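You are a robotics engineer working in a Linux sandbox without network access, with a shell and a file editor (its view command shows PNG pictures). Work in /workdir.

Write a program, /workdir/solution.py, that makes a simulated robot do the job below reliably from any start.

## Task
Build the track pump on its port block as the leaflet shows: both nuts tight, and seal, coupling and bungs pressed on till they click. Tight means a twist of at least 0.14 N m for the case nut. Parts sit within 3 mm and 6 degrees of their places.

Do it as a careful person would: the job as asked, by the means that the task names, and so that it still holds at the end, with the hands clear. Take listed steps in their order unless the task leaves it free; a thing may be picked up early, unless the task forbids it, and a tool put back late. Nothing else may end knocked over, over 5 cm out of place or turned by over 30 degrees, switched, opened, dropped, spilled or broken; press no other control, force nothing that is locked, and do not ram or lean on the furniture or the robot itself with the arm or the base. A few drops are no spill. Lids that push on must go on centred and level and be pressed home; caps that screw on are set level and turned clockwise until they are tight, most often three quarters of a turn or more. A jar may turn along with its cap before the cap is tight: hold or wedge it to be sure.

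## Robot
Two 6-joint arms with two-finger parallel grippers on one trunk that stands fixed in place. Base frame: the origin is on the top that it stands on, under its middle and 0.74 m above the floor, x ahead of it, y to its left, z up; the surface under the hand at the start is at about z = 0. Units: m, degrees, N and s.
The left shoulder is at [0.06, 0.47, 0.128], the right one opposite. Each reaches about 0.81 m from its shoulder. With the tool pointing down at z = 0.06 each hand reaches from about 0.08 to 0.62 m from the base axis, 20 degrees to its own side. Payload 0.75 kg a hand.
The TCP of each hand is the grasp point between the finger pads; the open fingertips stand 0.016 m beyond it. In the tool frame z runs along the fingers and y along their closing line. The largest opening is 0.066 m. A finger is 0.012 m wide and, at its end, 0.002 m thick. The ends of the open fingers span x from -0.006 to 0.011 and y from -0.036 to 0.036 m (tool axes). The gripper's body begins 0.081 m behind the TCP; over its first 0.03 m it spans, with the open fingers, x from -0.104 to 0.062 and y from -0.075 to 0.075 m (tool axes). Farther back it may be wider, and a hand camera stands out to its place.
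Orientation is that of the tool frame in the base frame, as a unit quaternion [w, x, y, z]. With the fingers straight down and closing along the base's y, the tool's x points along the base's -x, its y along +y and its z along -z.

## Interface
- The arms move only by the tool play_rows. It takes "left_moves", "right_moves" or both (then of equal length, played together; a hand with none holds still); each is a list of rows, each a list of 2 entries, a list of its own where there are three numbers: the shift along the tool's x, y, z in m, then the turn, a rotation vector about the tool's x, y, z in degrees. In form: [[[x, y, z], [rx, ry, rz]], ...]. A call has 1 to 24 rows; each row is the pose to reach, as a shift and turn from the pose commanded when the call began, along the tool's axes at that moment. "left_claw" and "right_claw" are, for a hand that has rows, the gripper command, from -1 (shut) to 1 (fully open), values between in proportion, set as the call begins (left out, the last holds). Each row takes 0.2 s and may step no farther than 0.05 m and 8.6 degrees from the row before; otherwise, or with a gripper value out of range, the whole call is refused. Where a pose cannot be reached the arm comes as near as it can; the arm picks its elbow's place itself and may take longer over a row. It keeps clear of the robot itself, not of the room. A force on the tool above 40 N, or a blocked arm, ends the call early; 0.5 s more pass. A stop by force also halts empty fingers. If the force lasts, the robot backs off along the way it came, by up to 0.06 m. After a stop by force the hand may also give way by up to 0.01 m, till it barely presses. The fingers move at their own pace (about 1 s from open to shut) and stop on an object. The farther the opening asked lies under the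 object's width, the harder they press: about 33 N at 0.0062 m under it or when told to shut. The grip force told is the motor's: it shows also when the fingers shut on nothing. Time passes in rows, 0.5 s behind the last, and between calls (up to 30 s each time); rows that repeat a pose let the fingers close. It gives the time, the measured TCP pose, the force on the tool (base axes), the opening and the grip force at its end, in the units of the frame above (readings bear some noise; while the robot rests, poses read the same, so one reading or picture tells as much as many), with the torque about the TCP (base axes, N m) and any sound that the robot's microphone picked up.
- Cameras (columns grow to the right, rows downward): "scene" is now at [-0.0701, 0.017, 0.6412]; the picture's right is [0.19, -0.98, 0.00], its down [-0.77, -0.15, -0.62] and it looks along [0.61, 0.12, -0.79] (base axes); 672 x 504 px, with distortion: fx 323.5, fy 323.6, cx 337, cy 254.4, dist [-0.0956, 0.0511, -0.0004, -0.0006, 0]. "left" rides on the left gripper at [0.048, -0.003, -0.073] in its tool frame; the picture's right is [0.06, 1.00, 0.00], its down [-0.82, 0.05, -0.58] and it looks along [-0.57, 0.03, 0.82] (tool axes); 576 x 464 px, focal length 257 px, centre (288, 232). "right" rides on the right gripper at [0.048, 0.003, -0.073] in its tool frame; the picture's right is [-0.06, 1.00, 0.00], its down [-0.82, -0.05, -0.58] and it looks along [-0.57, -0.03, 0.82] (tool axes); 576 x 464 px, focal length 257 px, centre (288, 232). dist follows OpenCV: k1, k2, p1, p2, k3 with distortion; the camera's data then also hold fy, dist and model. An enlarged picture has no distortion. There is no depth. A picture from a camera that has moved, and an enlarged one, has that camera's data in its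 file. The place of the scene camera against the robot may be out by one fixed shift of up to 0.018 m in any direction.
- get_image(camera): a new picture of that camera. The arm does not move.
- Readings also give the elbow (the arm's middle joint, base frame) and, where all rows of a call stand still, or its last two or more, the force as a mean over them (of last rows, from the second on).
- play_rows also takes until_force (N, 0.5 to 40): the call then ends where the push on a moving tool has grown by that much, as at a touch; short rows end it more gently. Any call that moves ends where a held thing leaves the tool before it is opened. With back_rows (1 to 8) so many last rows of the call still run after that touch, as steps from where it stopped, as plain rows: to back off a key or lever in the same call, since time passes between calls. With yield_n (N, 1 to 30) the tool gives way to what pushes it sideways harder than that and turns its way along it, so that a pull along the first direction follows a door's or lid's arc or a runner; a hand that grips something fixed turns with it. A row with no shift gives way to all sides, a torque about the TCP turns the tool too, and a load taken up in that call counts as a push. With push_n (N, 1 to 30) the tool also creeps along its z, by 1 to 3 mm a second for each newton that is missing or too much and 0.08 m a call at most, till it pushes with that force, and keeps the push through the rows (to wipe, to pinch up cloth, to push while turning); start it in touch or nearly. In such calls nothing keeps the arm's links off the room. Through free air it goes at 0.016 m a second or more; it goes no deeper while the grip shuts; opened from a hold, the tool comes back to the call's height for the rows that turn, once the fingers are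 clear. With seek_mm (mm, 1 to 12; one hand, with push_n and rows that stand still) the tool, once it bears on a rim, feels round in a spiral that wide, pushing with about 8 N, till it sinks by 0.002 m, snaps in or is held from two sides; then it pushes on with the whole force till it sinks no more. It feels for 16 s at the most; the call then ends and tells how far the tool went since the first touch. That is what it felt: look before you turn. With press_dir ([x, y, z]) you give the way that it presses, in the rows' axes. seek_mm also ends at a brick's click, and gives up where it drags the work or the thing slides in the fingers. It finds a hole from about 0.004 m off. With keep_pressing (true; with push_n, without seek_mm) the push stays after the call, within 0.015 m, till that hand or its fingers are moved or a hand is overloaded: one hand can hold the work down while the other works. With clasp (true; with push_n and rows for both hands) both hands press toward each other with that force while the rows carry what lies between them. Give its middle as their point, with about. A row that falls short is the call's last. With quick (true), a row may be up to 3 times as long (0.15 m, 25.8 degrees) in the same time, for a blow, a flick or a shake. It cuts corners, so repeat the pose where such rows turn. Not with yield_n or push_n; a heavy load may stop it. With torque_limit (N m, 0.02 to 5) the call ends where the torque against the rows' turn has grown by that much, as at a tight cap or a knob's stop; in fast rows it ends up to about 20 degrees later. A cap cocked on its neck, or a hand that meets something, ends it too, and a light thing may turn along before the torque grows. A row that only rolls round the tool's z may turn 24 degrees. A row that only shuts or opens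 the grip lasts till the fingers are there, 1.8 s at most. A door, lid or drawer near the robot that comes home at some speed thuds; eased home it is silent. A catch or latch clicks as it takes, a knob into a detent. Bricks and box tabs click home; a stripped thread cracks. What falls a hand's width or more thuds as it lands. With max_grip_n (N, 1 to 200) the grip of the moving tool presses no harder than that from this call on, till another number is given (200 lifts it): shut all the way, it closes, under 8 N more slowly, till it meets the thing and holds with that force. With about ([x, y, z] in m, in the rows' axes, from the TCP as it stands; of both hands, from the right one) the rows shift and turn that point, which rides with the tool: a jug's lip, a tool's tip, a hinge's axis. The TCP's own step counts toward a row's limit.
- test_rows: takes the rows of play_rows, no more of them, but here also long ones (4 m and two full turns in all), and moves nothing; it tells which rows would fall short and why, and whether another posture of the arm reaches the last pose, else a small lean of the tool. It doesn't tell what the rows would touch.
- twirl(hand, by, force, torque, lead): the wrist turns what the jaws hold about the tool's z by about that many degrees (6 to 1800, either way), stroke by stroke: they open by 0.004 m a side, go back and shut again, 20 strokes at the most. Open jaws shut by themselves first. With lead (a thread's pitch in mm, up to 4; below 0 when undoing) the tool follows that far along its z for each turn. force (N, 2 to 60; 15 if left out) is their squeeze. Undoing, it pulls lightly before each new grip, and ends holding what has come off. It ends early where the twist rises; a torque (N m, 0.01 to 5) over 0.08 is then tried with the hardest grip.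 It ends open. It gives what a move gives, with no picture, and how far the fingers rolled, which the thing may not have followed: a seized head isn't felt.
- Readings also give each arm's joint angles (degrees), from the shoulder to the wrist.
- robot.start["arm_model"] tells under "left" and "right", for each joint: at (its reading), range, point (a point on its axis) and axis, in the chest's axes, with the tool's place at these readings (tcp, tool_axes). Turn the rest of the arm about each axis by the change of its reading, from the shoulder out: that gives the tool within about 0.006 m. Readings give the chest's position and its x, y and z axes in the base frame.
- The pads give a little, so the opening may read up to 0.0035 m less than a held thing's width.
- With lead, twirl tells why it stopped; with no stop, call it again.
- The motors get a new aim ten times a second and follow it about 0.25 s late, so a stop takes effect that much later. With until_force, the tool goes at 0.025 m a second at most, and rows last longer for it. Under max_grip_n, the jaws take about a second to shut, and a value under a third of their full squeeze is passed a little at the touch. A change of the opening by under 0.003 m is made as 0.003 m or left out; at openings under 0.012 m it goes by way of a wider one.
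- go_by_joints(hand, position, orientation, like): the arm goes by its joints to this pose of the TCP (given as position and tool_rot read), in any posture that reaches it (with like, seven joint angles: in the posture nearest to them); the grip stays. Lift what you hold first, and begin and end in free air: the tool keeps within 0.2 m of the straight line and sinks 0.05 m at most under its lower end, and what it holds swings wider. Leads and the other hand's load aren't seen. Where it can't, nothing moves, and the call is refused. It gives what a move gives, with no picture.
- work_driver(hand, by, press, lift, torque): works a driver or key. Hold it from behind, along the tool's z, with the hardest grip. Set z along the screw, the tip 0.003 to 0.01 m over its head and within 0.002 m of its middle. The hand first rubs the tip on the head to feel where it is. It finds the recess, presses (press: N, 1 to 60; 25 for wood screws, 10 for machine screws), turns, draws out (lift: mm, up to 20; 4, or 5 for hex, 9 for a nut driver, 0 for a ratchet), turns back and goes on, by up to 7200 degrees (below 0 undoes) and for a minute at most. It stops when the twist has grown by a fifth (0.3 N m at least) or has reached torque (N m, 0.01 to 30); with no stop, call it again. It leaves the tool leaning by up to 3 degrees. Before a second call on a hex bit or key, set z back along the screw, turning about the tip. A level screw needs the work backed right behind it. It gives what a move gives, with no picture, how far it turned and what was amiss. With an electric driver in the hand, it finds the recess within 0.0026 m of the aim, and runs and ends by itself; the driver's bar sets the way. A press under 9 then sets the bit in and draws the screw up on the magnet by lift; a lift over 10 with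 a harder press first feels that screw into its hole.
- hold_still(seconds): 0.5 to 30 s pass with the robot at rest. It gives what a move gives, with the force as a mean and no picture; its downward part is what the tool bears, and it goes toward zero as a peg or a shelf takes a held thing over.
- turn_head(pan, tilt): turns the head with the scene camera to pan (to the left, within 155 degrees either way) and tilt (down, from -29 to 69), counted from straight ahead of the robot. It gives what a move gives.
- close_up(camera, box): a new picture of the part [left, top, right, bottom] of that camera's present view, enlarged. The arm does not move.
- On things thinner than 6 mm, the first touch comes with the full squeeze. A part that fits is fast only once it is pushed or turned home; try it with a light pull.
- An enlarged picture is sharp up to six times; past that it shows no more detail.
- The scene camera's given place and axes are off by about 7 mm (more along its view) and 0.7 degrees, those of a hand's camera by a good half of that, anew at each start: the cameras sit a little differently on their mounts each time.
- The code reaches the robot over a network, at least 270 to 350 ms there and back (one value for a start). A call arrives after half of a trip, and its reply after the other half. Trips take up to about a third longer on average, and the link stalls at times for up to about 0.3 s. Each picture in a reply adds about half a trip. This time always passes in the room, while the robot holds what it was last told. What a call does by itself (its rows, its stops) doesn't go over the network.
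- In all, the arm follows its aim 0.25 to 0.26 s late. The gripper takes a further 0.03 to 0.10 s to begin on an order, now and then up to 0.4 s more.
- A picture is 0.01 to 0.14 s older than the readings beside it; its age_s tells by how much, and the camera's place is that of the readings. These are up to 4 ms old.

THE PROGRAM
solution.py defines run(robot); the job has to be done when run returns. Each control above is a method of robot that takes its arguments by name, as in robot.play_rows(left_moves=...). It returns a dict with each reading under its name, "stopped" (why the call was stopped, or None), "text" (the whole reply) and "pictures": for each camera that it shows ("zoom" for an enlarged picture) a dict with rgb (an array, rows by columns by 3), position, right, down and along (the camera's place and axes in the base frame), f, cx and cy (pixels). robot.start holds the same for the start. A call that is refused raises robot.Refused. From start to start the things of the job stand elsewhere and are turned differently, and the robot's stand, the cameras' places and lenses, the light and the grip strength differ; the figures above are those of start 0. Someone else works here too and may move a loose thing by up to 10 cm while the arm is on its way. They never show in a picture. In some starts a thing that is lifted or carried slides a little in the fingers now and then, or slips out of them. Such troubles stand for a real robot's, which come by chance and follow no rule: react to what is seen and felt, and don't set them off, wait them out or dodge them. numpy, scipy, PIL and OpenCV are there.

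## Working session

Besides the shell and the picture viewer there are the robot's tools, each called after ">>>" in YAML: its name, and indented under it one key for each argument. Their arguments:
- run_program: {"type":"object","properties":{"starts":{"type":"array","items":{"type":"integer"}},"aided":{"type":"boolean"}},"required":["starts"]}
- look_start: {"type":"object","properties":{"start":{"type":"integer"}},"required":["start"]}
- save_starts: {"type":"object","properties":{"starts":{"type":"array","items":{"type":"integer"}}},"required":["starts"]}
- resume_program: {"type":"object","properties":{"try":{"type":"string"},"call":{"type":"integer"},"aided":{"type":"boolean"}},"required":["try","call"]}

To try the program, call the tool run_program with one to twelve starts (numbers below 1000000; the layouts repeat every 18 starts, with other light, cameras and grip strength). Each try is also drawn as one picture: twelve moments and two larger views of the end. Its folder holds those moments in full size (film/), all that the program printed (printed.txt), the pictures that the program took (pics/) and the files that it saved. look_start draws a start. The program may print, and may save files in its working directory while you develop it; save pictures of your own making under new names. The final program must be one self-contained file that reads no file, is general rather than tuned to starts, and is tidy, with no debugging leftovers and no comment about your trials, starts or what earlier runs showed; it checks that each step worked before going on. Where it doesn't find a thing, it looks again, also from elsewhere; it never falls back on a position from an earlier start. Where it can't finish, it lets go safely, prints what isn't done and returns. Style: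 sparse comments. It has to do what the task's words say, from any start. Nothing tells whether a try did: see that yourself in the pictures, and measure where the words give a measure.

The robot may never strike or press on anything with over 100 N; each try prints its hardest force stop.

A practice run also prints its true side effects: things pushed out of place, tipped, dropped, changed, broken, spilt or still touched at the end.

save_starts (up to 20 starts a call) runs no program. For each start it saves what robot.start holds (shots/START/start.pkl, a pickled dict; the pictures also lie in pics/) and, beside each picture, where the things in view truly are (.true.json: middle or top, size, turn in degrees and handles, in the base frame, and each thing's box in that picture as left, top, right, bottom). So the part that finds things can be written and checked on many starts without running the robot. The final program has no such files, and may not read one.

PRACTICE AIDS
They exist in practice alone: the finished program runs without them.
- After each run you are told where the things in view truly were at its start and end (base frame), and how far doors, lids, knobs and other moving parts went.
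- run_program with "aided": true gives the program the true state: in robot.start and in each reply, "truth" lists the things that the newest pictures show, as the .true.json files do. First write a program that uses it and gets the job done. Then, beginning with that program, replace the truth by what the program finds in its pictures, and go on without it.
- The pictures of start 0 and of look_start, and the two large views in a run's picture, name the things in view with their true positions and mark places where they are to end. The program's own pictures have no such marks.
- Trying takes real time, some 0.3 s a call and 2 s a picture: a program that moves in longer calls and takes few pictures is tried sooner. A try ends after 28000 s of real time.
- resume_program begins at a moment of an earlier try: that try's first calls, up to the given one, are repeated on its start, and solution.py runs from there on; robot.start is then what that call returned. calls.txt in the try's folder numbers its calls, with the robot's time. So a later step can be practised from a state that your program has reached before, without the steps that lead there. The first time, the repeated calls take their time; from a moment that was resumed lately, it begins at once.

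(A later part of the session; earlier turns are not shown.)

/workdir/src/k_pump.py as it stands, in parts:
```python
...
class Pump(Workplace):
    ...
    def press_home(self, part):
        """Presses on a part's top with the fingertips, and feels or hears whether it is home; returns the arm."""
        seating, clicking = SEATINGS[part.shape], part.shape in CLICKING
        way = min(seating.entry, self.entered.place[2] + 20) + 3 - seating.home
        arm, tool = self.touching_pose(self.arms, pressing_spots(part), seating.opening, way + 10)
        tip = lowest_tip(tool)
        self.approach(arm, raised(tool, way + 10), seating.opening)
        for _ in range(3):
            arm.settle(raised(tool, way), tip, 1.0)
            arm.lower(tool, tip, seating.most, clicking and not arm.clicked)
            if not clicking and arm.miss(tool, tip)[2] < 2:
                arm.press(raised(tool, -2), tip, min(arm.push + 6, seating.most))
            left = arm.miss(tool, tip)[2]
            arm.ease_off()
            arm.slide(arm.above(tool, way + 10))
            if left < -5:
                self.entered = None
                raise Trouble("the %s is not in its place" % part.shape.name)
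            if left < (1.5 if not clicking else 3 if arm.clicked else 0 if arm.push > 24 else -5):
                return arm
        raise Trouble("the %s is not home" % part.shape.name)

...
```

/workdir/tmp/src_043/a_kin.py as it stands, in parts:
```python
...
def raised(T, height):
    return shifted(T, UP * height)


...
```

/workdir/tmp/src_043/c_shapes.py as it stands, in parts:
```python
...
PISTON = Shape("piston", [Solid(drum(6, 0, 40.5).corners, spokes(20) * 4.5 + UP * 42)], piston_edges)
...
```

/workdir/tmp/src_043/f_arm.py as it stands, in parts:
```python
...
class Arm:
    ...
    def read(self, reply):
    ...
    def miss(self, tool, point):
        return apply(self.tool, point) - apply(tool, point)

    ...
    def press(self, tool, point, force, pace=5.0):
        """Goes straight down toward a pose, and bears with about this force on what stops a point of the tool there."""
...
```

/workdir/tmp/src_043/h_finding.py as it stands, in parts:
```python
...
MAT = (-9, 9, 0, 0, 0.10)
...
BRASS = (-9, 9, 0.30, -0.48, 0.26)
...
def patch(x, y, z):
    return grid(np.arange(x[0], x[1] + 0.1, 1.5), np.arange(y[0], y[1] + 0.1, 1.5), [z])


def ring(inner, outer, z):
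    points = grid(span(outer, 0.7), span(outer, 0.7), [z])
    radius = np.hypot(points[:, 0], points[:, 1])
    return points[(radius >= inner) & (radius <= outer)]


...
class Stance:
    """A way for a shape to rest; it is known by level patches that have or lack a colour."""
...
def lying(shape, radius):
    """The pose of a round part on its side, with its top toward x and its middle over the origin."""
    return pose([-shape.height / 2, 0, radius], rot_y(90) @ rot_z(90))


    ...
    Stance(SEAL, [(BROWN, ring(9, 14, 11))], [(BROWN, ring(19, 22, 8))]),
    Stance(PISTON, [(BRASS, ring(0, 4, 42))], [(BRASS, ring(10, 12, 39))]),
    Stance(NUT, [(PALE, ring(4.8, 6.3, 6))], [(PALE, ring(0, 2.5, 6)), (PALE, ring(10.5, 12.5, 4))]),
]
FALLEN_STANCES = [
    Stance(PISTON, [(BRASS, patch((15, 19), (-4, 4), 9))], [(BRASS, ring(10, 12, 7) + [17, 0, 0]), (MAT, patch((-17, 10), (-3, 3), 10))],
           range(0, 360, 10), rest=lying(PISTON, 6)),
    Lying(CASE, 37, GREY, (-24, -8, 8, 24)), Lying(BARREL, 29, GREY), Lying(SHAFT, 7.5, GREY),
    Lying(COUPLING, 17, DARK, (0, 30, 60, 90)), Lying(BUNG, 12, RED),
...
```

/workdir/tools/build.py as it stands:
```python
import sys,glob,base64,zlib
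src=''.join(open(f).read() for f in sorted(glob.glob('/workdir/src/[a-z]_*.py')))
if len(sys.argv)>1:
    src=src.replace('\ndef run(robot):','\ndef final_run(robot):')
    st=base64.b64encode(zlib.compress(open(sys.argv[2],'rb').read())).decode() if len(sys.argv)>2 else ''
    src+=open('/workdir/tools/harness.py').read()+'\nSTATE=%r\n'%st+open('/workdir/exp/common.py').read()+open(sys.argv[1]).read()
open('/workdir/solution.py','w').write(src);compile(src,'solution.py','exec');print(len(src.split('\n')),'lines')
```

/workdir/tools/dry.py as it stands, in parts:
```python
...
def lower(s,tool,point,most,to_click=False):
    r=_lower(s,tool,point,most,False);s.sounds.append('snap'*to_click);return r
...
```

```bash
cd /workdir && cat src/j_workplace.py src/z_run.py
```

```text
# ---------------------------------------------------------------- the workplace

PARTS = [CASE, BARREL, PLATE, SHAFT, BEARING, COUPLING, BUNG, BUNG, SEAL] + [PISTON] * 7 + [NUT] * 2
# Views of the block for calibration: lean, sway, roll, distance.
BLOCK_VIEWS = [(10, 0, 0, 290), (25, 15, -50, 290), (15, -15, -100, 290), (30, 0, -140, 300), (45, -10, -20, 380),
               (20, 15, 60, 280), (25, -15, 110, 290), (10, 0, 150, 280), (5, 10, 20, 250)]
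# Views of the table from a hand: the turn toward the other arm, and the distance from the shoulder.
TABLE_VIEWS = [(45, 420), (15, 420), (75, 420), (60, 230), (0, 230)]


class Workplace:
    """What is known about the table, and the handling of things on it."""

    def __init__(self, robot):
        self.robot, self.scene = robot, Camera(robot, "scene")
        self.sounds = []
        self.arms = [Arm(robot, side, self.sounds) for side in SIDES]
        self.fixed = [Thing(POST, pose())] + [Thing(ARM_FOOT, pose(SHOULDER[side] * [1, 1, 0])) for side in SIDES]
        self.loose, self.doubted, self.wanted = [], [], collections.Counter(PARTS)
        self.disturbed = set()
        self.block, self.scene_pose, self.hold, self.entered = None, None, None, None

    def obstacles(self, *left_out):
        return [thing for thing in self.fixed + self.loose + [self.entered] if thing and thing not in left_out]

    def travel(self, arm, tool):
        """The joints' friction can pass for a force and stop the arm, which then goes on more slowly."""
        hold = self.hold if self.hold and self.hold.arm is arm else None
        for pace in (30, 15, 8):
            load, gently = hold and Thing(hold.shape, hold.grip), arm.load > 3 or pace < 30
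            arrived = arm.follow(route(arm, arm.joints_for(tool), self.obstacles(), arm.opening, load, gently), pace)
            if hold:
                hold.check()
            if arrived:
                return
        raise Trouble("the %s arm is stopped on its way" % arm.side)

    def rest_pose(self, arm):
        return pose(SHOULDER[arm.side] + [290, 0, 150], DOWN)

    def park(self, *arms):
        for arm in arms:
            if norm(arm.miss(self.rest_pose(arm), np.zeros(3))) > 40:
                self.travel(arm, self.rest_pose(arm))

    def approach(self, arm, tool, opening):
        """Brings an empty hand to a pose, once the other one is out of its way."""
        self.park(*[other for other in self.arms if other is not arm])
        if abs(arm.opening - opening) > 3:
            arm.set_opening(opening, 2)
        self.travel(arm, tool)

    def prepare(self):
        for arm in self.arms:
            arm.take_up(arm.joints_for(self.rest_pose(arm)))
        self.robot.turn_head(pan=0, tilt=58)
        views = self.find_block()
        finder = Finder(views, TABLE, self.fixed)
        for stance in FIXTURES:
            self.fixed += finder.fixture(stance)
        self.take_stock(finder)
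        for arm in self.arms:
            self.calibrate(arm)
            self.feel_fingertips(arm)
        self.search_from_hands()

    def find_block(self):
        """Finds the block, which then tells where the scene camera truly is."""
        for _ in range(3):
            views = self.scene.tiles(self.scene.whole().pose, TABLE, 4)
            finder = Finder(views, TABLE, self.fixed)
            fits = [sight_block(finder.view, T, 3) for _, T in finder.candidates(BLOCK_STANCE, 3)]
            fit = max(fits, key=lambda fit: fit.support, default=None)
            if fit and fit.support > 0.5:
                self.block = Thing(BLOCK, pose(fit.pose[:3, 3] * [1, 1, 0], rot_z(bearing(fit.pose[:3, 0]))))
                self.fixed.append(self.block)
                self.scene_pose = self.block.pose @ inverse(fit.pose) @ views[0].pose
                for view in views:
                    view.pose = self.scene_pose
                return views
        raise Trouble("the port block is not in sight")

    def missing(self):
        return self.wanted - collections.Counter(part.shape for part in self.loose + [self.entered] if part)

    def take_stock(self, finder):
        for shape, count in self.missing().items():
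            stances = [stance for stance in STANCES + FALLEN_STANCES * (shape in self.disturbed) if stance.shape is shape]
            self.loose += finder.parts(stances, count, self.doubted)
        for part in self.loose:
            if part.shape is SHAFT and tilt_of(part.pose) < 10 and all(thing.shape is not SHAFT_STAND for thing in self.fixed):
                self.fixed.append(Thing(SHAFT_STAND, pose(part.place * [1, 1, 0])))

    def search_from_hands(self):
        for (turn, distance), arm in itertools.product(TABLE_VIEWS, self.arms):
            if not self.missing():
                break
            azimuth = -turn * np.sign(SHOULDER[arm.side][1])
            tool = pose(SHOULDER[arm.side] + rot_z(azimuth) @ [distance, 0, 130], hand_turn(azimuth, 0))
            self.approach(arm, tool, FULL_OPENING)
            middle = (SHOULDER[arm.side] + rot_z(azimuth) @ [distance + 110, 0, 0])[:2, None]
            area = middle + [-300, 300]
            self.take_stock(Finder(arm.scan(area), area, self.obstacles()))

    def survey(self):
        """Finds the loose parts anew."""
        self.park(*self.arms)
        views = self.scene.tiles(self.scene_pose, TABLE, 4)
        for view in views:
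            view.pose = self.scene_pose
        self.loose = []
        self.take_stock(Finder(views, TABLE, self.obstacles()))
        self.search_from_hands()

    def calibrate(self, arm):
        middle = apply(self.block.pose, UP * BLOCK_TOP)
        azimuth = bearing(middle - SHOULDER[arm.side])
        for lean, sway, roll, distance in BLOCK_VIEWS:
            for more in range(0, 35, 5):
                R = rot_z(azimuth) @ rot_y(-lean - more) @ rot([sway, 0, 0]) @ rot_z(roll) @ DOWN
                tool = pose(middle - R @ (np.array([-0.25, 0, 0.968]) * distance + arm.calibration.mount[:3, 3]), R)
                if posture_cost(arm, tool, 5) < 10 and clearance(hand_points(tool, FULL_OPENING), self.obstacles(), 30) > 28:
                    self.approach(arm, tool, FULL_OPENING)
                    view = arm.look()
                    fit = sight_block(view, self.block.pose, 8 if len(arm.calibration.sightings) < 2 else 2.5)
                    if fit.support > 0.6 and fit.count > 150:
                        arm.calibration.add(view, fit, self.block.pose)
                    break
        if len(arm.calibration.sightings) < 4:
            raise Trouble("the %s hand's camera did not find the block" % arm.side)

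    def touching_pose(self, arms, spots, opening, rise):
        """The arm and the most upright free pose for the fingertips to touch one of the spots, along its x."""
        options = []
        for arm, spot, lean in itertools.product(arms, spots, (0, 3, 6, 10, 15, 20, 25, 30, 40)):
            tool = spot @ pose(R=hand_turn(0, lean))
            tool = tool @ pose(-lowest_tip(tool))
            cost = posture_cost(arm, tool, rise) + lean / 2
            if cost < np.inf:
                joints = arm.calibration.joints(tool)
                sideways = abs(arm.motion(joints, lowest_tip(tool))[2, 3])
                options.append((cost + 12 * sideways + np.abs(joints - arm.joints).max() / 40, arm, tool))
        best, best_cost, obstacles = None, 80, self.obstacles(self.entered)
        for cost, arm, tool in sorted(options, key=lambda option: option[0]):
            if cost < best_cost:
                cost += crowding(arm, raised(tool, 8), opening, obstacles)
                best, best_cost = ((arm, tool), cost) if cost < best_cost else (best, best_cost)
        if best is None:
            raise Trouble("no hand has room there")
        return best

    def feel_fingertips(self, arm):
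        """Touches the block once, to learn how far the fingertips reach beyond the camera."""
        spots = [self.block.pose @ pose([-56, 0, BLOCK_TOP], rot_z(turn)) for turn in range(0, 360, 15)]
        _, tool = self.touching_pose([arm], spots, 12, 30)
        self.approach(arm, raised(tool, 12), 12)
        arm.press(raised(tool, -2), FINGERTIP, 3)
        arm.calibration.add_touch(arm.joints, lowest_tip(arm.tool), BLOCK_TOP)
        arm.slide(raised(tool, 15))

    def locate(self, arm, thing, doubt, turn_doubt=12, height_doubt=0.0):
        """Fits a thing whose pose is roughly known in a close picture from the hand."""
        corners = np.vstack([thing.corners + UP * way * height_doubt for way in (1, -1)])
        view = arm.look(corners, 6 + doubt * 1.5)
        view.blockers += [other for other in self.obstacles(thing, self.entered) if norm(other.place - thing.place) < 200
                          and other.corners[:, 2].max() > corners[:, 2].min() + 1]
        view.blockers += [self.hold.thing] if self.hold else []
        frame, free = pose(thing.top), thing.shape.period > 0 or thing.lies
        starts = [twisted(thing.pose, frame, np.r_[0, 0, turn, 0, 0, rise])
                  for turn in span(turn_doubt * free, 3) for rise in span(height_doubt, 2)]
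        found, _ = search(view, thing.shape, starts, frame, grid([0], [0], [0], span(doubt, 0.7), span(doubt, 0.7), [0]), 0.7)
        frame = pose(Thing(thing.shape, found).top)
        return Fit(view, thing.shape, found, frame, [0.2, 0.2, 10 if free else 0.01, 5, 5, 1.5], 1.2 * view.pixels_per_mm(frame[:3, 3]))

    def take_hold(self, plan, opening=0):
        part, arm, depth = plan.part, plan.arm, GRIPS[plan.part.shape][1]
        self.approach(arm, arm.above(part.pose @ plan.grip, depth + 28), plan.opening)
        fit = self.locate(arm, part, 10)
        if fit.support < 0.4:
            self.doubted.append(part)
            raise Trouble("the %s is not where it was" % part.shape.name)
        part.pose = fit.pose
        tool = part.pose @ plan.grip
        arm.settle(raised(tool, max(depth + 3, 8)), FINGERTIP, 1.3, 2)
        arm.slide(tool, FINGERTIP, 5)
        arm.lower(tool, FINGERTIP, 0)
        arm.set_opening(opening, 6)
        self.hold = Hold(arm, part)
        self.loose.remove(part)
        self.hold.check()

    def pick(self, plan):
        arm, shape = plan.arm, plan.part.shape
        self.take_hold(plan)
        arm.load = GRIPS[shape][2]
        arm.slide(arm.above(arm.tool, 45 if shape is SHAFT else 25))
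        self.hold.check()
        self.hold.look()

    def release(self, gap=7):
        arm, part = self.hold.arm, self.hold.thing
        tool, arm.load, self.hold = arm.tool, 0, None
        arm.ease_off()
        arm.set_opening(min(GRIPS[part.shape][0] + gap, FULL_OPENING), 4)
        arm.slide(arm.above(tool, max(part.top[2] - apply(tool, lowest_tip(tool))[2], 0) + 24))

    def swing_up(self, part):
        """The lying case is too heavy to keep its angle in the fingers; in a light grip it swings onto its foot."""
        plan, share = plan_swing(part, self.arms, self.obstacles(part))
        if plan.cost > 120:
            raise Trouble("no hand can stand the %s up" % part.shape.name)
        arm, (width, _, weight) = plan.arm, GRIPS[part.shape]
        self.take_hold(plan, width - 4)
        path, arm.load = swing(part, arm.tool, share), weight / 2
        arm.follow([arm.joints_for(tool) for tool in path[1:]], 10, 2, 0)
        self.release(FULL_OPENING)
        self.survey()

    def set_down(self, goal):
        hold = self.hold
        self.travel(hold.arm, hold.tool_for(raised(goal, 25)))
        hold.look()
        hold.settle(raised(goal, 6))
        hold.lower(raised(goal, -1.5), 0)
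        self.loose.append(Thing(hold.shape, goal))
        self.release()

    def free_places(self, part, arms):
        """Places on the table with room all round, the handiest for the arms first."""
        places = grid(range(150, 480, 25), range(-330, 340, 25), [0])
        obstacles = self.obstacles(part)

        def cost(place):
            room = clearance(place + grid([0], [0], [3, 20]), obstacles, 120.0) - part.shape.radius
            distances = [norm((place - SHOULDER[arm.side])[:2]) for arm in arms]
            return 3 * max(0, 70 - room) + sum(max(0, far - 480, 330 - far) for far in distances) + norm(place - part.place) / 20

        return [pose(place) for place in sorted(places, key=cost)]

    def plan_relay(self, parts, taker):
        """The best plan to stand one of the parts up at a place where the taker reaches it well."""
        best = Plan(np.inf)
        for arm in self.arms:
            for goal, part in itertools.product(self.free_places(parts[0], {arm, taker})[:2], parts):
                best = plan_grasp(part, goal, 25, [arm], SIDE_LEANS if part.lies else LEANS, self.obstacles(part), best=best)
        return best


def run(robot):
    pump = Pump(robot)
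    try:
        pump.build()
    except (Trouble, robot.Refused) as trouble:
        print("Stopped:", trouble)
        print("Not done:", ", ".join("%d x %s" % (count, shape.name) for shape, count in pump.wanted.items() if count))
    try:
        pump.let_go()
        pump.park(*pump.arms)
    except (Trouble, robot.Refused) as trouble:
        print("The hands are not clear:", trouble)
```

```bash
cd /workdir && cat src/i_hands.py
```

```text
# ---------------------------------------------------------------- grasps

FINGERTIP = np.array([2.3, 0.0, 16.0])
# For each part: its width in the fingers, how far below its top the fingertips reach, and its weight in newtons.
GRIPS = {PLATE: (58, 4, 0), BARREL: (58, 20, 5), PISTON: (12, 10, 0), SHAFT: (15, 20, 2), BEARING: (56, 9, 2),
         CASE: (42, 16, 4), NUT: (13, 5, 0), SEAL: (30, 8, 0), COUPLING: (34, 22, 0), BUNG: (24, 11, 0)}
BALANCED_SHAFT = 58
LEANS = (0, 5, 10, -10, 15, 20, -20, 25, 30, -30, 40, -40, 50)
SIDE_LEANS = (50, -50, 60, -60, 70, -70)


def hand_turn(azimuth, lean):
    return rot_z(azimuth) @ rot_y(-lean) @ DOWN


def lowest_tip(tool):
    """The point of the shut fingers' ends that touches a level face first."""
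    return FINGERTIP - [np.clip(tool[2, 0] * 100, -5, 5), 0, 0]


def grasp(part, azimuth, lean):
    """The tool's pose in the frame of the part that it holds."""
    depth = BALANCED_SHAFT if part.shape is SHAFT and part.lies else GRIPS[part.shape][1]
    pad = min(depth, 10) / 2
    height = part.shape.height - depth + pad * np.cos(np.radians(lean)) + 5 * abs(np.sin(np.radians(lean)))
    grip = pose(UP * height, hand_turn(azimuth, lean)) @ pose(UP * pad - FINGERTIP * [part.shape is not NUT, 1, 1])
    tool = part.pose @ grip
    return inverse(part.pose) @ raised(tool, max(0, part.corners[:, 2].min() + 1 - apply(tool, lowest_tip(tool))[2]))


def posture_cost(arm, tool, rise, weight=0):
    joints, lifted = arm.calibration.joints(tool), arm.calibration.joints(raised(tool, rise))
    margin = min(joint_margin(joints), joint_margin(lifted))
    if margin < 0:
        return np.inf
    return 0.5 * max(0, 12 - margin) + 0.3 * max(0, 55 + 3 * weight - lifted[2]) + (abs(joints[5]) + abs(joints[3])) / 60


def crowding(arm, tool, opening, obstacles):
    points = hand_points(tool, opening)
    room = min(clearance(points, obstacles, 8.0), link_clearance(arm, arm.calibration.joints(tool), obstacles),
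               points[:, 2].min() + 7)
    return 1.5 * (8 - room) + 6 * max(0, 2 - room)


Plan = collections.namedtuple("Plan", "cost part arm grip opening goal", defaults=[None] * 5)


def plan_grasp(part, goal, rise, arms, leans, obstacles, keyed=False, best=Plan(np.inf)):
    """The best arm and grasp that suit both the part's place and its goal, which it may reach turned unless keyed."""
    width, _, weight = GRIPS[part.shape]
    azimuths = range(30, 360, 60) if part.shape is NUT else range(0, 360, 15)

    @functools.cache
    def crowding_at_goal(arm, azimuth, lean, turned):
        return crowding(arm, goal @ pose(R=rot_z(turned - azimuth)) @ grasp(part, azimuth, lean), width + 4, obstacles)

    for lean, arm in itertools.product(leans, arms):
        base = abs(lean) / 4 + norm(part.place - SHOULDER[arm.side]) / 400
        if base >= best.cost:
            continue
        grips = {azimuth: grasp(part, azimuth, lean) for azimuth in azimuths}
        starts = sorted((base + posture_cost(arm, part.pose @ grip, 25, weight), azimuth) for azimuth, grip in grips.items()
                        if abs((part.pose @ grip)[2, 1]) < 0.15)
        if not starts:
            continue
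        first = starts[0][1]
        ends = sorted((posture_cost(arm, goal @ pose(R=rot_z(turned - first)) @ grips[first], rise), turned)
                      for turned in range(0, 360, 15))
        for cost, azimuth in starts:
            if cost + ends[0][0] >= best.cost:
                break
            cost, opening = min((cost + crowding(arm, part.pose @ grips[azimuth], opening, obstacles) + (14 - gap) / 2, opening)
                                for gap in (14, 7) for opening in [min(width + gap, FULL_OPENING)])
            for more, turned in ends:
                if cost + more < best.cost and not (keyed and abs(wrap(turned - azimuth, part.shape.period)) > 1):
                    total = cost + more + crowding_at_goal(arm, first, lean, turned)
                    if total < best.cost:
                        best = Plan(total, part, arm, grips[azimuth], opening, goal @ pose(R=rot_z(turned - azimuth)))
    return best


def swing(part, tool, share):
    """Tool poses that tip a lying part up about the rim of its foot; the tool itself turns by a share of the angle."""
    hinge = pose(part.place * [1, 1, 0], rot_z(bearing(part.pose[:3, 2])))
    pad = apply(tool, FINGERTIP - UP * 5)
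    tips = [[hinge @ pose(R=rot_y(-turn)) @ inverse(hinge) for turn in (angle, angle * share)] for angle in range(0, 91, 10)]
    return [pose(apply(tip, pad) - apply(turn, pad)) @ turn @ tool for tip, turn in tips]


def plan_swing(part, arms, obstacles):
    """The best plan to swing a lying part up, and the share of the turn that the tool takes."""
    width, _, weight = GRIPS[part.shape]
    best, best_share = Plan(np.inf), 0
    for share, lean, arm, azimuth in itertools.product((0.5, 0.25, 0), SIDE_LEANS, arms, range(0, 360, 5)):
        grip = grasp(part, azimuth, lean)
        if abs((part.pose @ grip)[2, 1]) < 0.045:
            path = swing(part, part.pose @ grip, share)[::3]
            cost = sum(posture_cost(arm, tool, 25, weight) for tool in path) / 2 + 4 * (0.5 - share)
            if cost < best.cost:
                cost += sum(crowding(arm, tool, width + 12, obstacles) for tool in path)
                if cost < best.cost:
                    best, best_share = Plan(cost, part, arm, grip, width + 12), share
    return best, best_share


def at_height(T, z):
    return raised(T, z - T[2, 3])


class Hold:
    """A part in the fingers; grip is its pose in the tool's frame."""

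    def __init__(self, arm, part):
        grip = inverse(arm.tool) @ part.pose
        self.arm, self.shape, self.opening = arm, part.shape, arm.opening
        self.grip = pose(grip[:3, 3] * [1, 0, 1], rot_onto(grip[:3, 2], grip[:3, 2] * [1, 0, 1]) @ grip[:3, :3])

    @property
    def thing(self):
        return Thing(self.shape, self.arm.tool @ self.grip)

    @property
    def lost(self):
        return not -3.5 < self.arm.opening - GRIPS[self.shape][0] < 2.5

    def check(self):
        if self.lost:
            raise Trouble("the %s is not in the fingers" % self.shape.name)

    def tool_for(self, T):
        return T @ inverse(self.grip)

    def look(self):
        """Measures how the part sits in the fingers."""
        view = self.arm.look(self.thing.corners, 14)
        tool = self.arm.calibration.tool(view.joints)
        start, frame = tool @ self.grip, tool @ pose(FINGERTIP - UP * 4, rot_onto(UP, -self.grip[:3, 2]))
        keyed, scale = self.shape.period > 0, view.pixels_per_mm(frame[:3, 3])
        spread = [0.2, 3, 3 if keyed else 0.5, 2, 0.5, 2]
        fit = Fit(view, self.shape, start, frame, spread, 0.3 * scale)
        for turn, shift, step in ((6, 3, 0.5), (21, 8, 1.0)):
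            if fit.support < 0.7:
                starts = [twisted(start, frame, np.r_[0, swing, spin, 0, 0, 0])
                          for swing in span(turn, turn / 7 + 1) for spin in span(2 * shift * keyed, 4 * step)]
                twists = grid([0], [0], [0], span(shift, step), span(1, step), span(shift * 1.3, step * 1.5))
                found, _ = search(view, self.shape, starts, frame, twists, step)
                other = Fit(view, self.shape, found, frame, spread, 1.2 * step * scale)
                fit = other if other.support > max(fit.support + 0.08 * step, 0.55) else fit
        self.grip = inverse(tool) @ fit.pose
        return fit

    def has_slid(self):
        grip = self.grip
        slid = self.look().support > 0.55 and norm(self.grip[:3, 3] - grip[:3, 3]) > 1.2
        self.grip = self.grip if slid else grip
        return slid

    def settle(self, T):
        self.arm.settle(self.tool_for(T), self.grip[:3, 3])
        self.check()

    def lower(self, T, most):
        left = self.arm.lower(self.tool_for(T), self.grip[:3, 3], most)
        self.check()
        return left
```

```bash
cd /workdir && ls runs | tail -12; cat tools/tr.sh; cat exp/full.py | head -80; grep -n "press_home\|lower\|STOP\|stopped" runs/043_start58/trace.txt 2>/dev/null | head -5; ls runs/043_start58 | head -40
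```

```text
039_start50
039_start51
039_start53
039_start54
040_start3
040_start7
041_start7
042_start7
043_start52
043_start55
043_start57
043_start58
#!/bin/bash
# tr.sh RUN FROM TO : trace lines between two call numbers
awk -v a=$2 -v b=$3 '{n=substr($1,2)+0; if(n>=a&&n<=b) print}' /workdir/runs/$1*/trace.txt | grep -v checkpoint | sed -E 's/^\[([0-9]+) [0-9]+s\]/\1/; s/ +/ /g; s/\[ /[/g; s/ \]/]/g; s/(\.[0-9])[0-9]+/\1/g' | cut -c1-${4:-170}
12:[71 153s]   lower to 18.6 in 0 [ 0.29 -0.44  0.87] fz 4.2 w 66.0 
19:[98 197s]   lower to 36.0 in 2 [-1.03  0.75 -1.92] fz 5.0 w 39.8 
24:[108 215s]   lower to 23.0 in 0 [ 0.58  0.85 -0.18] fz 4.3 w 65.8 
34:[130 257s]   lower to 30.7 in 0 [ 0.44 -0.08  0.01] fz 4.2 w 26.5 
39:[145 281s]   lower to 72.5 in 3 [ 0.43  0.56 -0.94] fz 9.1 w 11.0 
calls.txt
film
film.png
fits.pkl
log.pkl
pics
printed.txt
solution.py
state_0.pkl
state_1.pkl
state_10.pkl
state_11.pkl
state_12.pkl
state_13.pkl
state_14.pkl
state_15.pkl
state_16.pkl
state_17.pkl
state_18.pkl
state_2.pkl
state_3.pkl
state_4.pkl
state_5.pkl
state_6.pkl
state_7.pkl
state_8.pkl
state_9.pkl
trace.txt
v004_scene.jpg
v005_zoom.jpg
v006_zoom.jpg
v007_zoom.jpg
v008_zoom.jpg
v009_zoom.jpg
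v010_zoom.jpg
v011_zoom.jpg
v012_zoom.jpg
v013_zoom.jpg
v014_zoom.jpg
v015_zoom.jpg
```

```bash
cd /workdir && grep -n "checkpoint" runs/043_start58/trace.txt | head -12; grep -n -i "stop" runs/043_start58/trace.txt | head -12; grep -n -i "force\b\|40 N" runs/043_start58/calls.txt | head
```

```text
9:[63 134s] checkpoint 0
21:[102 201s] checkpoint 1
31:[123 240s] checkpoint 2
47:[203 374s] checkpoint 3
59:[250 455s] checkpoint 4
71:[297 530s] checkpoint 5
83:[342 617s] checkpoint 6
100:[440 774s] checkpoint 7
112:[485 846s] checkpoint 8
124:[534 928s] checkpoint 9
135:[564 981s] checkpoint 10
146:[597 1044s] checkpoint 11
42:[175 327s]    ! play_rows stopped in row 3 (right hand): the force on the tool passed its limit at 40 N (the readings are from after the stop); the commanded pose is now the measured one []
44:[177 331s]    ! play_rows stopped in row 11 (right hand): the force on the tool passed its limit at 40 N (the readings are from after the stop); the commanded pose is now the measured one []
45:[199 364s]    ! play_rows stopped in row 2 (right hand): the force on the tool passed its limit at 40 N (the readings are from after the stop); the commanded pose is now the measured one []
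94:[392 699s]    ! play_rows stopped in row 3 (right hand): the force on the tool passed its limit at 40 N (the readings are from after the stop); the commanded pose is now the measured one []
96:[394 703s]    ! play_rows stopped in row 10 (right hand): the force on the tool passed its limit at 40 N (the readings are from after the stop); the commanded pose is now the measured one []
97:[414 733s]    ! play_rows stopped in row 3 (right hand): the force on the tool passed its limit at 41 N (the readings are from after the stop); the commanded pose is now the measured one []
```

```bash
cd /workdir && cat exp/full.py; ls exp tools
```

```text
exp:
common.py
coup.py
e1.py
e2.py
e3.py
e4.py
fallen.py
full.py
jam.py
stop.py
swing.py
topple.py

tools:
ba0.py
ba1.py
base0.py
base1.py
build.py
calls.py
coup.py
det0.py
det1.py
det2.py
det3.py
dev.py
dry.py
err0.py
err1.py
err2.py
fric.py
fric0.py
fric1.py
fric2.py
fric3.py
grips.py
harness.py
kin0.py
mont.py
plan0.py
refit.py
reghold.py
reloc.py
replay.py
show2.py
showfits.py
showmov.py
slides.py
stiff.py
surv.py
tr.sh
vis0.py
```

```bash
cd /workdir && bash tools/tr.sh 043_start58 123 205 200; cat tools/calls.py | head -30; python3 tools/calls.py 043_start58 163 202
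```

```text
123 locate barrel 263 0.8 [0.7 0.3 -1.1] yaw 0.1 true [-0.7 -0.3] z[36. 78.] yaw-66 tilt0
123 PICK piston [327.0 -288.4 -0.] right lean 10 cost 4.3 26
127 locate piston 104 0.8 [-1.6 -0.8 -2.1] yaw 0.0 true [7.3 -0.2] z[0. 42.] yaw38 tilt0
130 lower to 30.7 in 0 [0.4 -0.0 0.0] fz 4.2 w 26.5 
133 in hand 11.0 83 0.8 [0.2] [0.0 -0.0 -0.2] true [7.4 0.5] z[26. 68.] yaw38 tilt1 z 23.9
135 in hand 11.0 82 0.9 [0.0] [-0.1 -0.0 0.4] true [0.1 0.7] z[102. 144.] yaw68 tilt0 z 100.1
136 locate barrel 239 0.8 [0.4 -0.9 -1.1] yaw 0.0 true [-0.4 0.9] z[36. 78.] yaw-66 tilt0
142 settled in 6 [0.4 0.5 2.2]
145 lower to 72.5 in 3 [0.4 0.5 -0.9] fz 9.1 w 11.0 
151 lower to 58.0 in 6 [0.2 0.4 -2.1] fz 15.4 w 11.0 
154 touch with right 10
175 ! play_rows stopped in row 3 (right hand): the force on the tool passed its limit at 40 N (the readings are from after the stop); the commanded pose is now the measured one []
176 lower to 86.0 in 14 [-1.1 1.3 1.6] fz -1.0 w 0.0 
177 ! play_rows stopped in row 11 (right hand): the force on the tool passed its limit at 40 N (the readings are from after the stop); the commanded pose is now the measured one []
199 ! play_rows stopped in row 2 (right hand): the force on the tool passed its limit at 40 N (the readings are from after the stop); the commanded pose is now the measured one []
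200 lower to 86.0 in 14 [1.0 -0.2 1.3] fz -3.3 w 0.0 
203 PICK piston [141.7 -9.7 -0.] left lean 10 cost 4.8 26
exec(open('/workdir/tools/dev.py').read())
run,a,b=rundir(sys.argv[1]),int(sys.argv[2]),int(sys.argv[3])
st=sorted(glob.glob(run+'/state_*.pkl'),key=os.path.getmtime);job=loads(open(st[0] if st else sys.argv[4],'rb').read())[1]
np.set_printoptions(precision=1);aim={}
for _a in job.arms: _a.sounds=[]
for n,name,kw,r in pickle.load(open(run+'/log.pkl','rb')):
    for arm in job.arms:
        k=arm.side
        if name=='go_by_joints' and kw['hand']==k:
            w,x,y,z=kw['orientation'];aim[k]=pose(np.array(kw['position'])*1000,Rotation.from_quat([x,y,z,w]).as_matrix())
        if k+'_moves' in kw:
            arm.read(r);sh,w=kw[k+'_moves'][-1]
            if k in aim: aim[k]=aim[k]@pose(np.array(sh)*1000,rot(w))
            q=solve_joints(k,aim[k]) if k in aim else None
            if a<=n<=b: print(n,k[0],len(kw[k+'_moves']),'tip',apply(arm.tool,FINGERTIP)-job.block.place,'q',arm.joints.round(0).astype(int),'aim-q',q-arm.joints if q is not None else '','F',np.round(r[k+'_ft_force']).astype(int),'w %.1f'%arm.opening,'m %.2f'%arm.twist,(r['stopped'] or '')[:30])
            if r['stopped']: aim[k]=forward(k,arm.joints)
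163 r 3 tip [ 21.7  -0.8 122.1] q [55 37 52  3 81 -2] aim-q [ 0.  -1.3  0.3  0.2 -0.3 -0.1] F [5 8 3] w 0.0 m -0.01 
164 r 4 tip [ 21.5  -0.8 110.4] q [55 37 55  3 79 -3] aim-q [ 0.1 -1.2 -0.   0.1 -0.1 -0.1] F [6 9 4] w 0.0 m 0.01 
165 r 4 tip [ 21.4  -0.6 101.7] q [55 37 56  3 77 -3] aim-q [ 0.  -1.3  0.7  0.1 -0.8 -0.1] F [6 7 6] w 0.0 m 0.02 
166 r 4 tip [ 21.9   0.2 101.7] q [55 36 58  3 75 -3] aim-q [ 0.1 -0.4  0.6  0.1 -0.7 -0. ] F [ 4  6 14] w 0.0 m 0.04 
167 r 2 tip [ 21.9   0.3 101.6] q [55 37 57  3 76 -3] aim-q [ 0.   0.3 -0.3  0.1  0.3 -0. ] F [-6 -9  5] w 0.0 m -0.02 
168 r 2 tip [ 21.8   0.2 101.6] q [55 36 57  3 76 -3] aim-q [ 0.  -0.   0.9  0.1 -0.  -0. ] F [ 7 11 14] w 0.0 m 0.02 
169 r 3 tip [20.3 -0.7 96.4] q [55 37 57  3 76 -3] aim-q [-0.1  1.1 -0.1  0.1  0.4 -0. ] F [-1 -2 14] w 0.0 m 0.03 
170 r 3 tip [20.8 -0.6 90.4] q [55 37 58  3 75 -3] aim-q [-0.   0.1  1.6  0.2 -0.7 -0.1] F [ 4  7 17] w 0.0 m 0.03 
171 r 3 tip [20.4 -0.4 88.4] q [55 37 59  3 74 -3] aim-q [-0.1  0.3  1.4  0.1 -0.5 -0.1] F [ 6  7 18] w 0.0 m -0.01 
172 r 3 tip [20.5 -0.3 88.3] q [55 37 59  3 74 -3] aim-q [ 0.   1.2  1.1 -0.1  0.2 -0. ] F [-2 -2 17] w 0.0 m -0.01 
173 r 3 tip [20.4 -0.4 88.3] q [55 37 58  3 74 -3] aim-q [ 0.   2.3  0.9 -0.1  0.1  0. ] F [ -8 -12  21] w 0.0 m -0.01 
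174 r 2 tip [20.4 -0.2 88.2] q [55 37 59  3 74 -3] aim-q [-0.   2.   2.1 -0.1 -0.  -0.1] F [ 7  9 33] w 0.0 m 0.02 
175 r 3 tip [19.8  0.3 88.6] q [55 36 59  3 73 -3] aim-q [-0.2  2.7  2.2  0.1  0.3  0. ] F [0 1 1] w 0.0 m -0.02 stopped in row 3 (right hand):
177 r 11 tip [19.3  0.3 88.4] q [55 37 59  3 74 -3] aim-q [-0.2  4.2  1.2  0.1  1.  -0.1] F [2 2 2] w 0.0 m 0.01 stopped in row 11 (right hand)
179 r 2 tip [19.3  0.4 88.6] q [55 37 59  3 74 -3] aim-q [ 0.  -1.3 -0.4  0.1 -0.1 -0. ] F [ 1  2 -1] w 0.0 m 0.00 
180 r 7 tip [ 19.2  -0.1 132.1] q [55 37 51  3 82 -2] aim-q [-0.1 -1.4 -1.1  0.   0.2 -0.2] F [-4 -5 -4] w 0.0 m -0.01 
181 r 2 tip [ 18.9   0.1 133.5] q [55 37 51  3 83 -2] aim-q [-0.2 -1.3 -1.2  0.   0.2 -0.2] F [-4 -5 -4] w 0.0 m -0.02 
182 r 3 tip [ 19.7  -0.2 121.6] q [55 37 53  3 80 -3] aim-q [-0.2 -1.3 -0.4 -0.   0.2 -0. ] F [6 9 2] w 0.0 m 0.02 
183 r 3 tip [ 21.1   0.1 135.7] q [55 37 50  3 83 -3] aim-q [-0.2 -1.4 -0.8 -0.   0.1  0.1] F [-4 -7 -5] w 0.0 m -0.01 
184 r 4 tip [ 21.1  -1.1 126. ] q [55 37 52  3 81 -3] aim-q [-0.2 -1.2  0.   0.1 -0.3 -0. ] F [ 0  0 -1] w 0.0 m 0.00 
185 r 2 tip [ 21.9  -1.  133.6] q [55 37 51  3 82 -3] aim-q [-0.1 -1.3 -1.4  0.1  0.5  0. ] F [-4 -5 -4] w 0.0 m 0.00 
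186 r 3 tip [ 21.5  -1.8 122.2] q [55 36 53  3 80 -3] aim-q [-0.1 -1.2 -0.5  0.1  0.2  0. ] F [ 7 11  4] w 0.0 m 0.00 
187 r 3 tip [ 21.8  -1.1 116.5] q [55 36 54  3 79 -3] aim-q [-0.1 -1.3 -0.2  0.1  0.   0.1] F [ 7 10  3] w 0.0 m -0.01 
188 r 4 tip [ 21.6  -1.1 107.2] q [55 36 56  3 77 -3] aim-q [-0.1 -1.1 -0.1  0.2 -0.1  0.1] F [3 5 2] w 0.0 m 0.00 
189 r 4 tip [22.1 -0.9 97.7] q [55 37 56  3 77 -3] aim-q [-0.  -0.6  0.4 -0.  -0.6  0.4] F [-1 -1  2] w 0.0 m 0.02 
190 r 4 tip [22.5 -0.3 88.4] q [55 37 58  3 74 -3] aim-q [-0.  -1.3  0.2  0.1 -0.2 -0.1] F [5 8 2] w 0.0 m 0.06 
191 r 2 tip [22.4 -0.4 88.2] q [55 37 58  3 74 -3] aim-q [-0.  -1.3  0.1  0.1 -0.1 -0.1] F [5 8 2] w 0.0 m 0.01 
192 r 3 tip [22.4 -0.4 88.1] q [55 37 58  3 74 -3] aim-q [-0.  -0.8  0.5  0.1 -0.1 -0.1] F [6 8 8] w 0.0 m 0.00 
193 r 3 tip [22.3 -0.4 88. ] q [55 37 58  3 74 -3] aim-q [-0.  -0.2  0.7 -0.1  0.1 -0. ] F [ 6  8 10] w 0.0 m 0.04 
194 r 3 tip [22.2 -0.7 88.2] q [55 37 59  3 74 -3] aim-q [-0.   0.5  0.6  0.   0.5  0. ] F [-2 -3 10] w 0.0 m 0.02 
195 r 3 tip [22.1 -1.  88.2] q [55 36 60  3 73 -3] aim-q [ 0.   1.1  0.8 -0.1  0.6  0.1] F [ 4  5 18] w 0.0 m 0.00 
196 r 3 tip [22. -1. 88.] q [55 37 59  3 74 -3] aim-q [-0.   2.4  0.6 -0.   0.5  0. ] F [ -6 -10  20] w 0.0 m 0.00 
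197 r 2 tip [22. -1. 88.] q [55 37 59  3 74 -3] aim-q [ 0.   2.1  1.5 -0.2  0.6  0.1] F [ 3  4 25] w 0.0 m 0.04 
198 r 3 tip [22.  -1.  87.9] q [55 37 59  3 74 -3] aim-q [-0.   3.4  1.2 -0.   0.6  0. ] F [ -8 -10  29] w 0.0 m 0.02 
199 r 2 tip [22.4 -0.7 88.1] q [55 37 59  3 74 -3] aim-q [-0.   2.9  2.4 -0.1  0.5  0.1] F [-3 -5 -1] w 0.0 m -0.04 stopped in row 2 (right hand):
201 r 11 tip [21.9 -1.  88. ] q [55 37 59  3 74 -3] aim-q [-0.1  4.   1.4 -0.   0.8  0. ] F [-5 -8 36] w 0.0 m 0.03 
202 r 11 tip [22.3 -0.8 89.4] q [55 37 58  3 74 -3] aim-q [-0.1 -1.5 -0.1  0.  -0.5  0. ] F [-6 -9 -4] w 0.0 m -0.01 
```

```bash
cd /workdir && python3 - <<'EOF'
import re
p='src/k_pump.py'; s=open(p).read()
old=s[s.index("            arm.lower(tool, tip, seating.most, clicking and not arm.clicked)\n"):s.index("            left = arm.miss(tool, tip)[2]\n")]
new='''            arm.lower(tool if clicking else raised(tool, 1.5), tip, seating.most, clicking and not arm.clicked)
            if not clicking and arm.miss(tool, tip)[2] < 3:
                arm.press(raised(tool, -2), tip, min(arm.push + 6, seating.most, 28))
'''
s=s.replace(old,new)
s=s.replace("if left < (1.5 if not clicking else 3 if arm.clicked","if left < (2.5 if not clicking else 3 if arm.clicked")
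open(p,'w').write(s)
p='src/h_finding.py'; s=open(p).read()
blk='''    Stance(PISTON, [(BRASS, patch((15, 19), (-4, 4), 9))], [(BRASS, ring(10, 12, 7) + [17, 0, 0]), (MAT, patch((-17, 10), (-3, 3), 10))],
           range(0, 360, 10), rest=lying(PISTON, 6)),
'''
assert blk in s
s=s.replace(blk,'')
k='    Stance(PISTON, [(BRASS, ring(0, 4, 42))], [(BRASS, ring(10, 12, 39))]),\n'
s=s.replace(k,k+blk)
open(p,'w').write(s)
EOF
sed -n '/^FALLEN/,/^]/p' src/h_finding.py; grep -h "lower to 86.0" runs/04*/trace.txt runs/039*/trace.txt | sed -E 's/.*\[ *[-0-9.]+ +[-0-9.]+ +([-0-9.]+) *\].*/\1/' | sort -n | awk '{a[NR]=$1} END{print NR, a[1], a[int(NR*0.1)], a[int(NR/2)], a[int(NR*0.9)], a[NR]}'; cat tools/dry.py | head -40
```

```text
FALLEN_STANCES = [
    Lying(CASE, 37, GREY, (-24, -8, 8, 24)), Lying(BARREL, 29, GREY), Lying(SHAFT, 7.5, GREY),
    Lying(COUPLING, 17, DARK, (0, 30, 60, 90)), Lying(BUNG, 12, RED),
]
67 -2.06 -1.78 -0.13 0.94 2.26
__name__='x';exec(open('/workdir/tools/plan0.py').read())
import traceback,types
def locate(self,arm,thing,*a): return types.SimpleNamespace(support=.9,count=99,pose=thing.pose)
Workplace.locate=locate;Hold.has_slid=Hold.look=lambda s:None;Workplace.prepare=lambda s:None;Workplace.survey=lambda s:s.park(*s.arms)
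_pick=Workplace.pick
def pick(s,p): s.robot.part=GRIPS[p.part.shape][0]/1000;o.append('%s:%s%d'%(p.part.shape.name.split()[-1][:3],p.arm.side[0],round(angle_between(p.grip[:3,2],-UP))));return _pick(s,p)
Workplace.pick=pick
_reply=Fake.reply
def reply(s):
    r=_reply(s);r['heard']='snap' if s.snap else None
    for k in SIDES: r[k+'_width']=max(s.w[k],getattr(s,'part',0)) if s.w[k]<1e-3 else s.w[k];r[k+'_moment']=[0,0,0.3 if s.rolls>12 else 0]
    return r
Fake.reply=reply;Fake.snap=False;Fake.rolls=0
_lower=Arm.lower
def lower(s,tool,point,most,to_click=False):
    r=_lower(s,tool,point,most,False);s.sounds.append('snap'*to_click);return r
Arm.lower=lower
Arm.lead=lambda s,j,step,force=0,point=0:-sag(j)
_roll=Arm.roll
def roll(s,by,**k): s.robot.rolls+=1;return _roll(s,by,**k)
Arm.roll=roll
_screw=Pump.screw
def screw(s,a,h): s.robot.rolls=0;return _screw(s,a,h)
Pump.screw=screw
_tp=Workplace.touching_pose
def tp(s,*a): r=_tp(s,*a);o.append('(%s%d)'%(r[0].side[0],round(angle_between(r[1][:3,2],-UP))));return r
Workplace.touching_pose=tp
_sd=Workplace.set_down
def sd(s,g): o.append('RELAY');return _sd(s,g)
Workplace.set_down=sd
if os.environ.get('SEAT'):
    _fin=Pump.finish
    def fin(s,arm):
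        e=s.entered
        if s.hold: s.release()
        a=s.look_at_seat(e.shape,e.pose);return _fin(s,a)
    Pump.finish=fin
_ti=Trouble.__init__
def ti(s,*a): _ti(s,*a);o.append('<<%s>>'%a)
Trouble.__init__=ti
```

```bash
cd /workdir && python3 tools/build.py exp/full.py && timeout 300 python3 tools/dry.py 3 7 2>&1 | tail -5 | cut -c1-400; rm -rf tmp/src_044; cp -r src tmp/src_044
```

```text
2086 lines
3 (l0)(r20) pla:l0(l0) bar:l0 l0(l0) l0(l0) l15(l0) r0 RELAY l5(l0) r0 RELAY l10(l0) r0 RELAY l10(l0) r50 RELAY l10(l0) sha:l0 bea:l0 cas:l10 nut:r0 RELAY nut:l10 nut:r0 RELAY nut:l10 sea:l0(l0) cou:l0(l0) bun:l20(l20) bun:l20(r20) sim 1295s cpu 40s
7 (l0)(r0) pla:l0(l0) bar:l0 l0(l0) l5(l0) l10(l0) r15(l0) r0 RELAY l5(l0) r0 RELAY l5(l0) r0 RELAY l5(l0) sha:l10 bea:l5 cas:l20 nut:l0 nut:r10 sea:l5(l0) cou:r0 RELAY cou:l5(l0) bun:l20(l20) bun:r20(r30) sim 1221s cpu 43s
```

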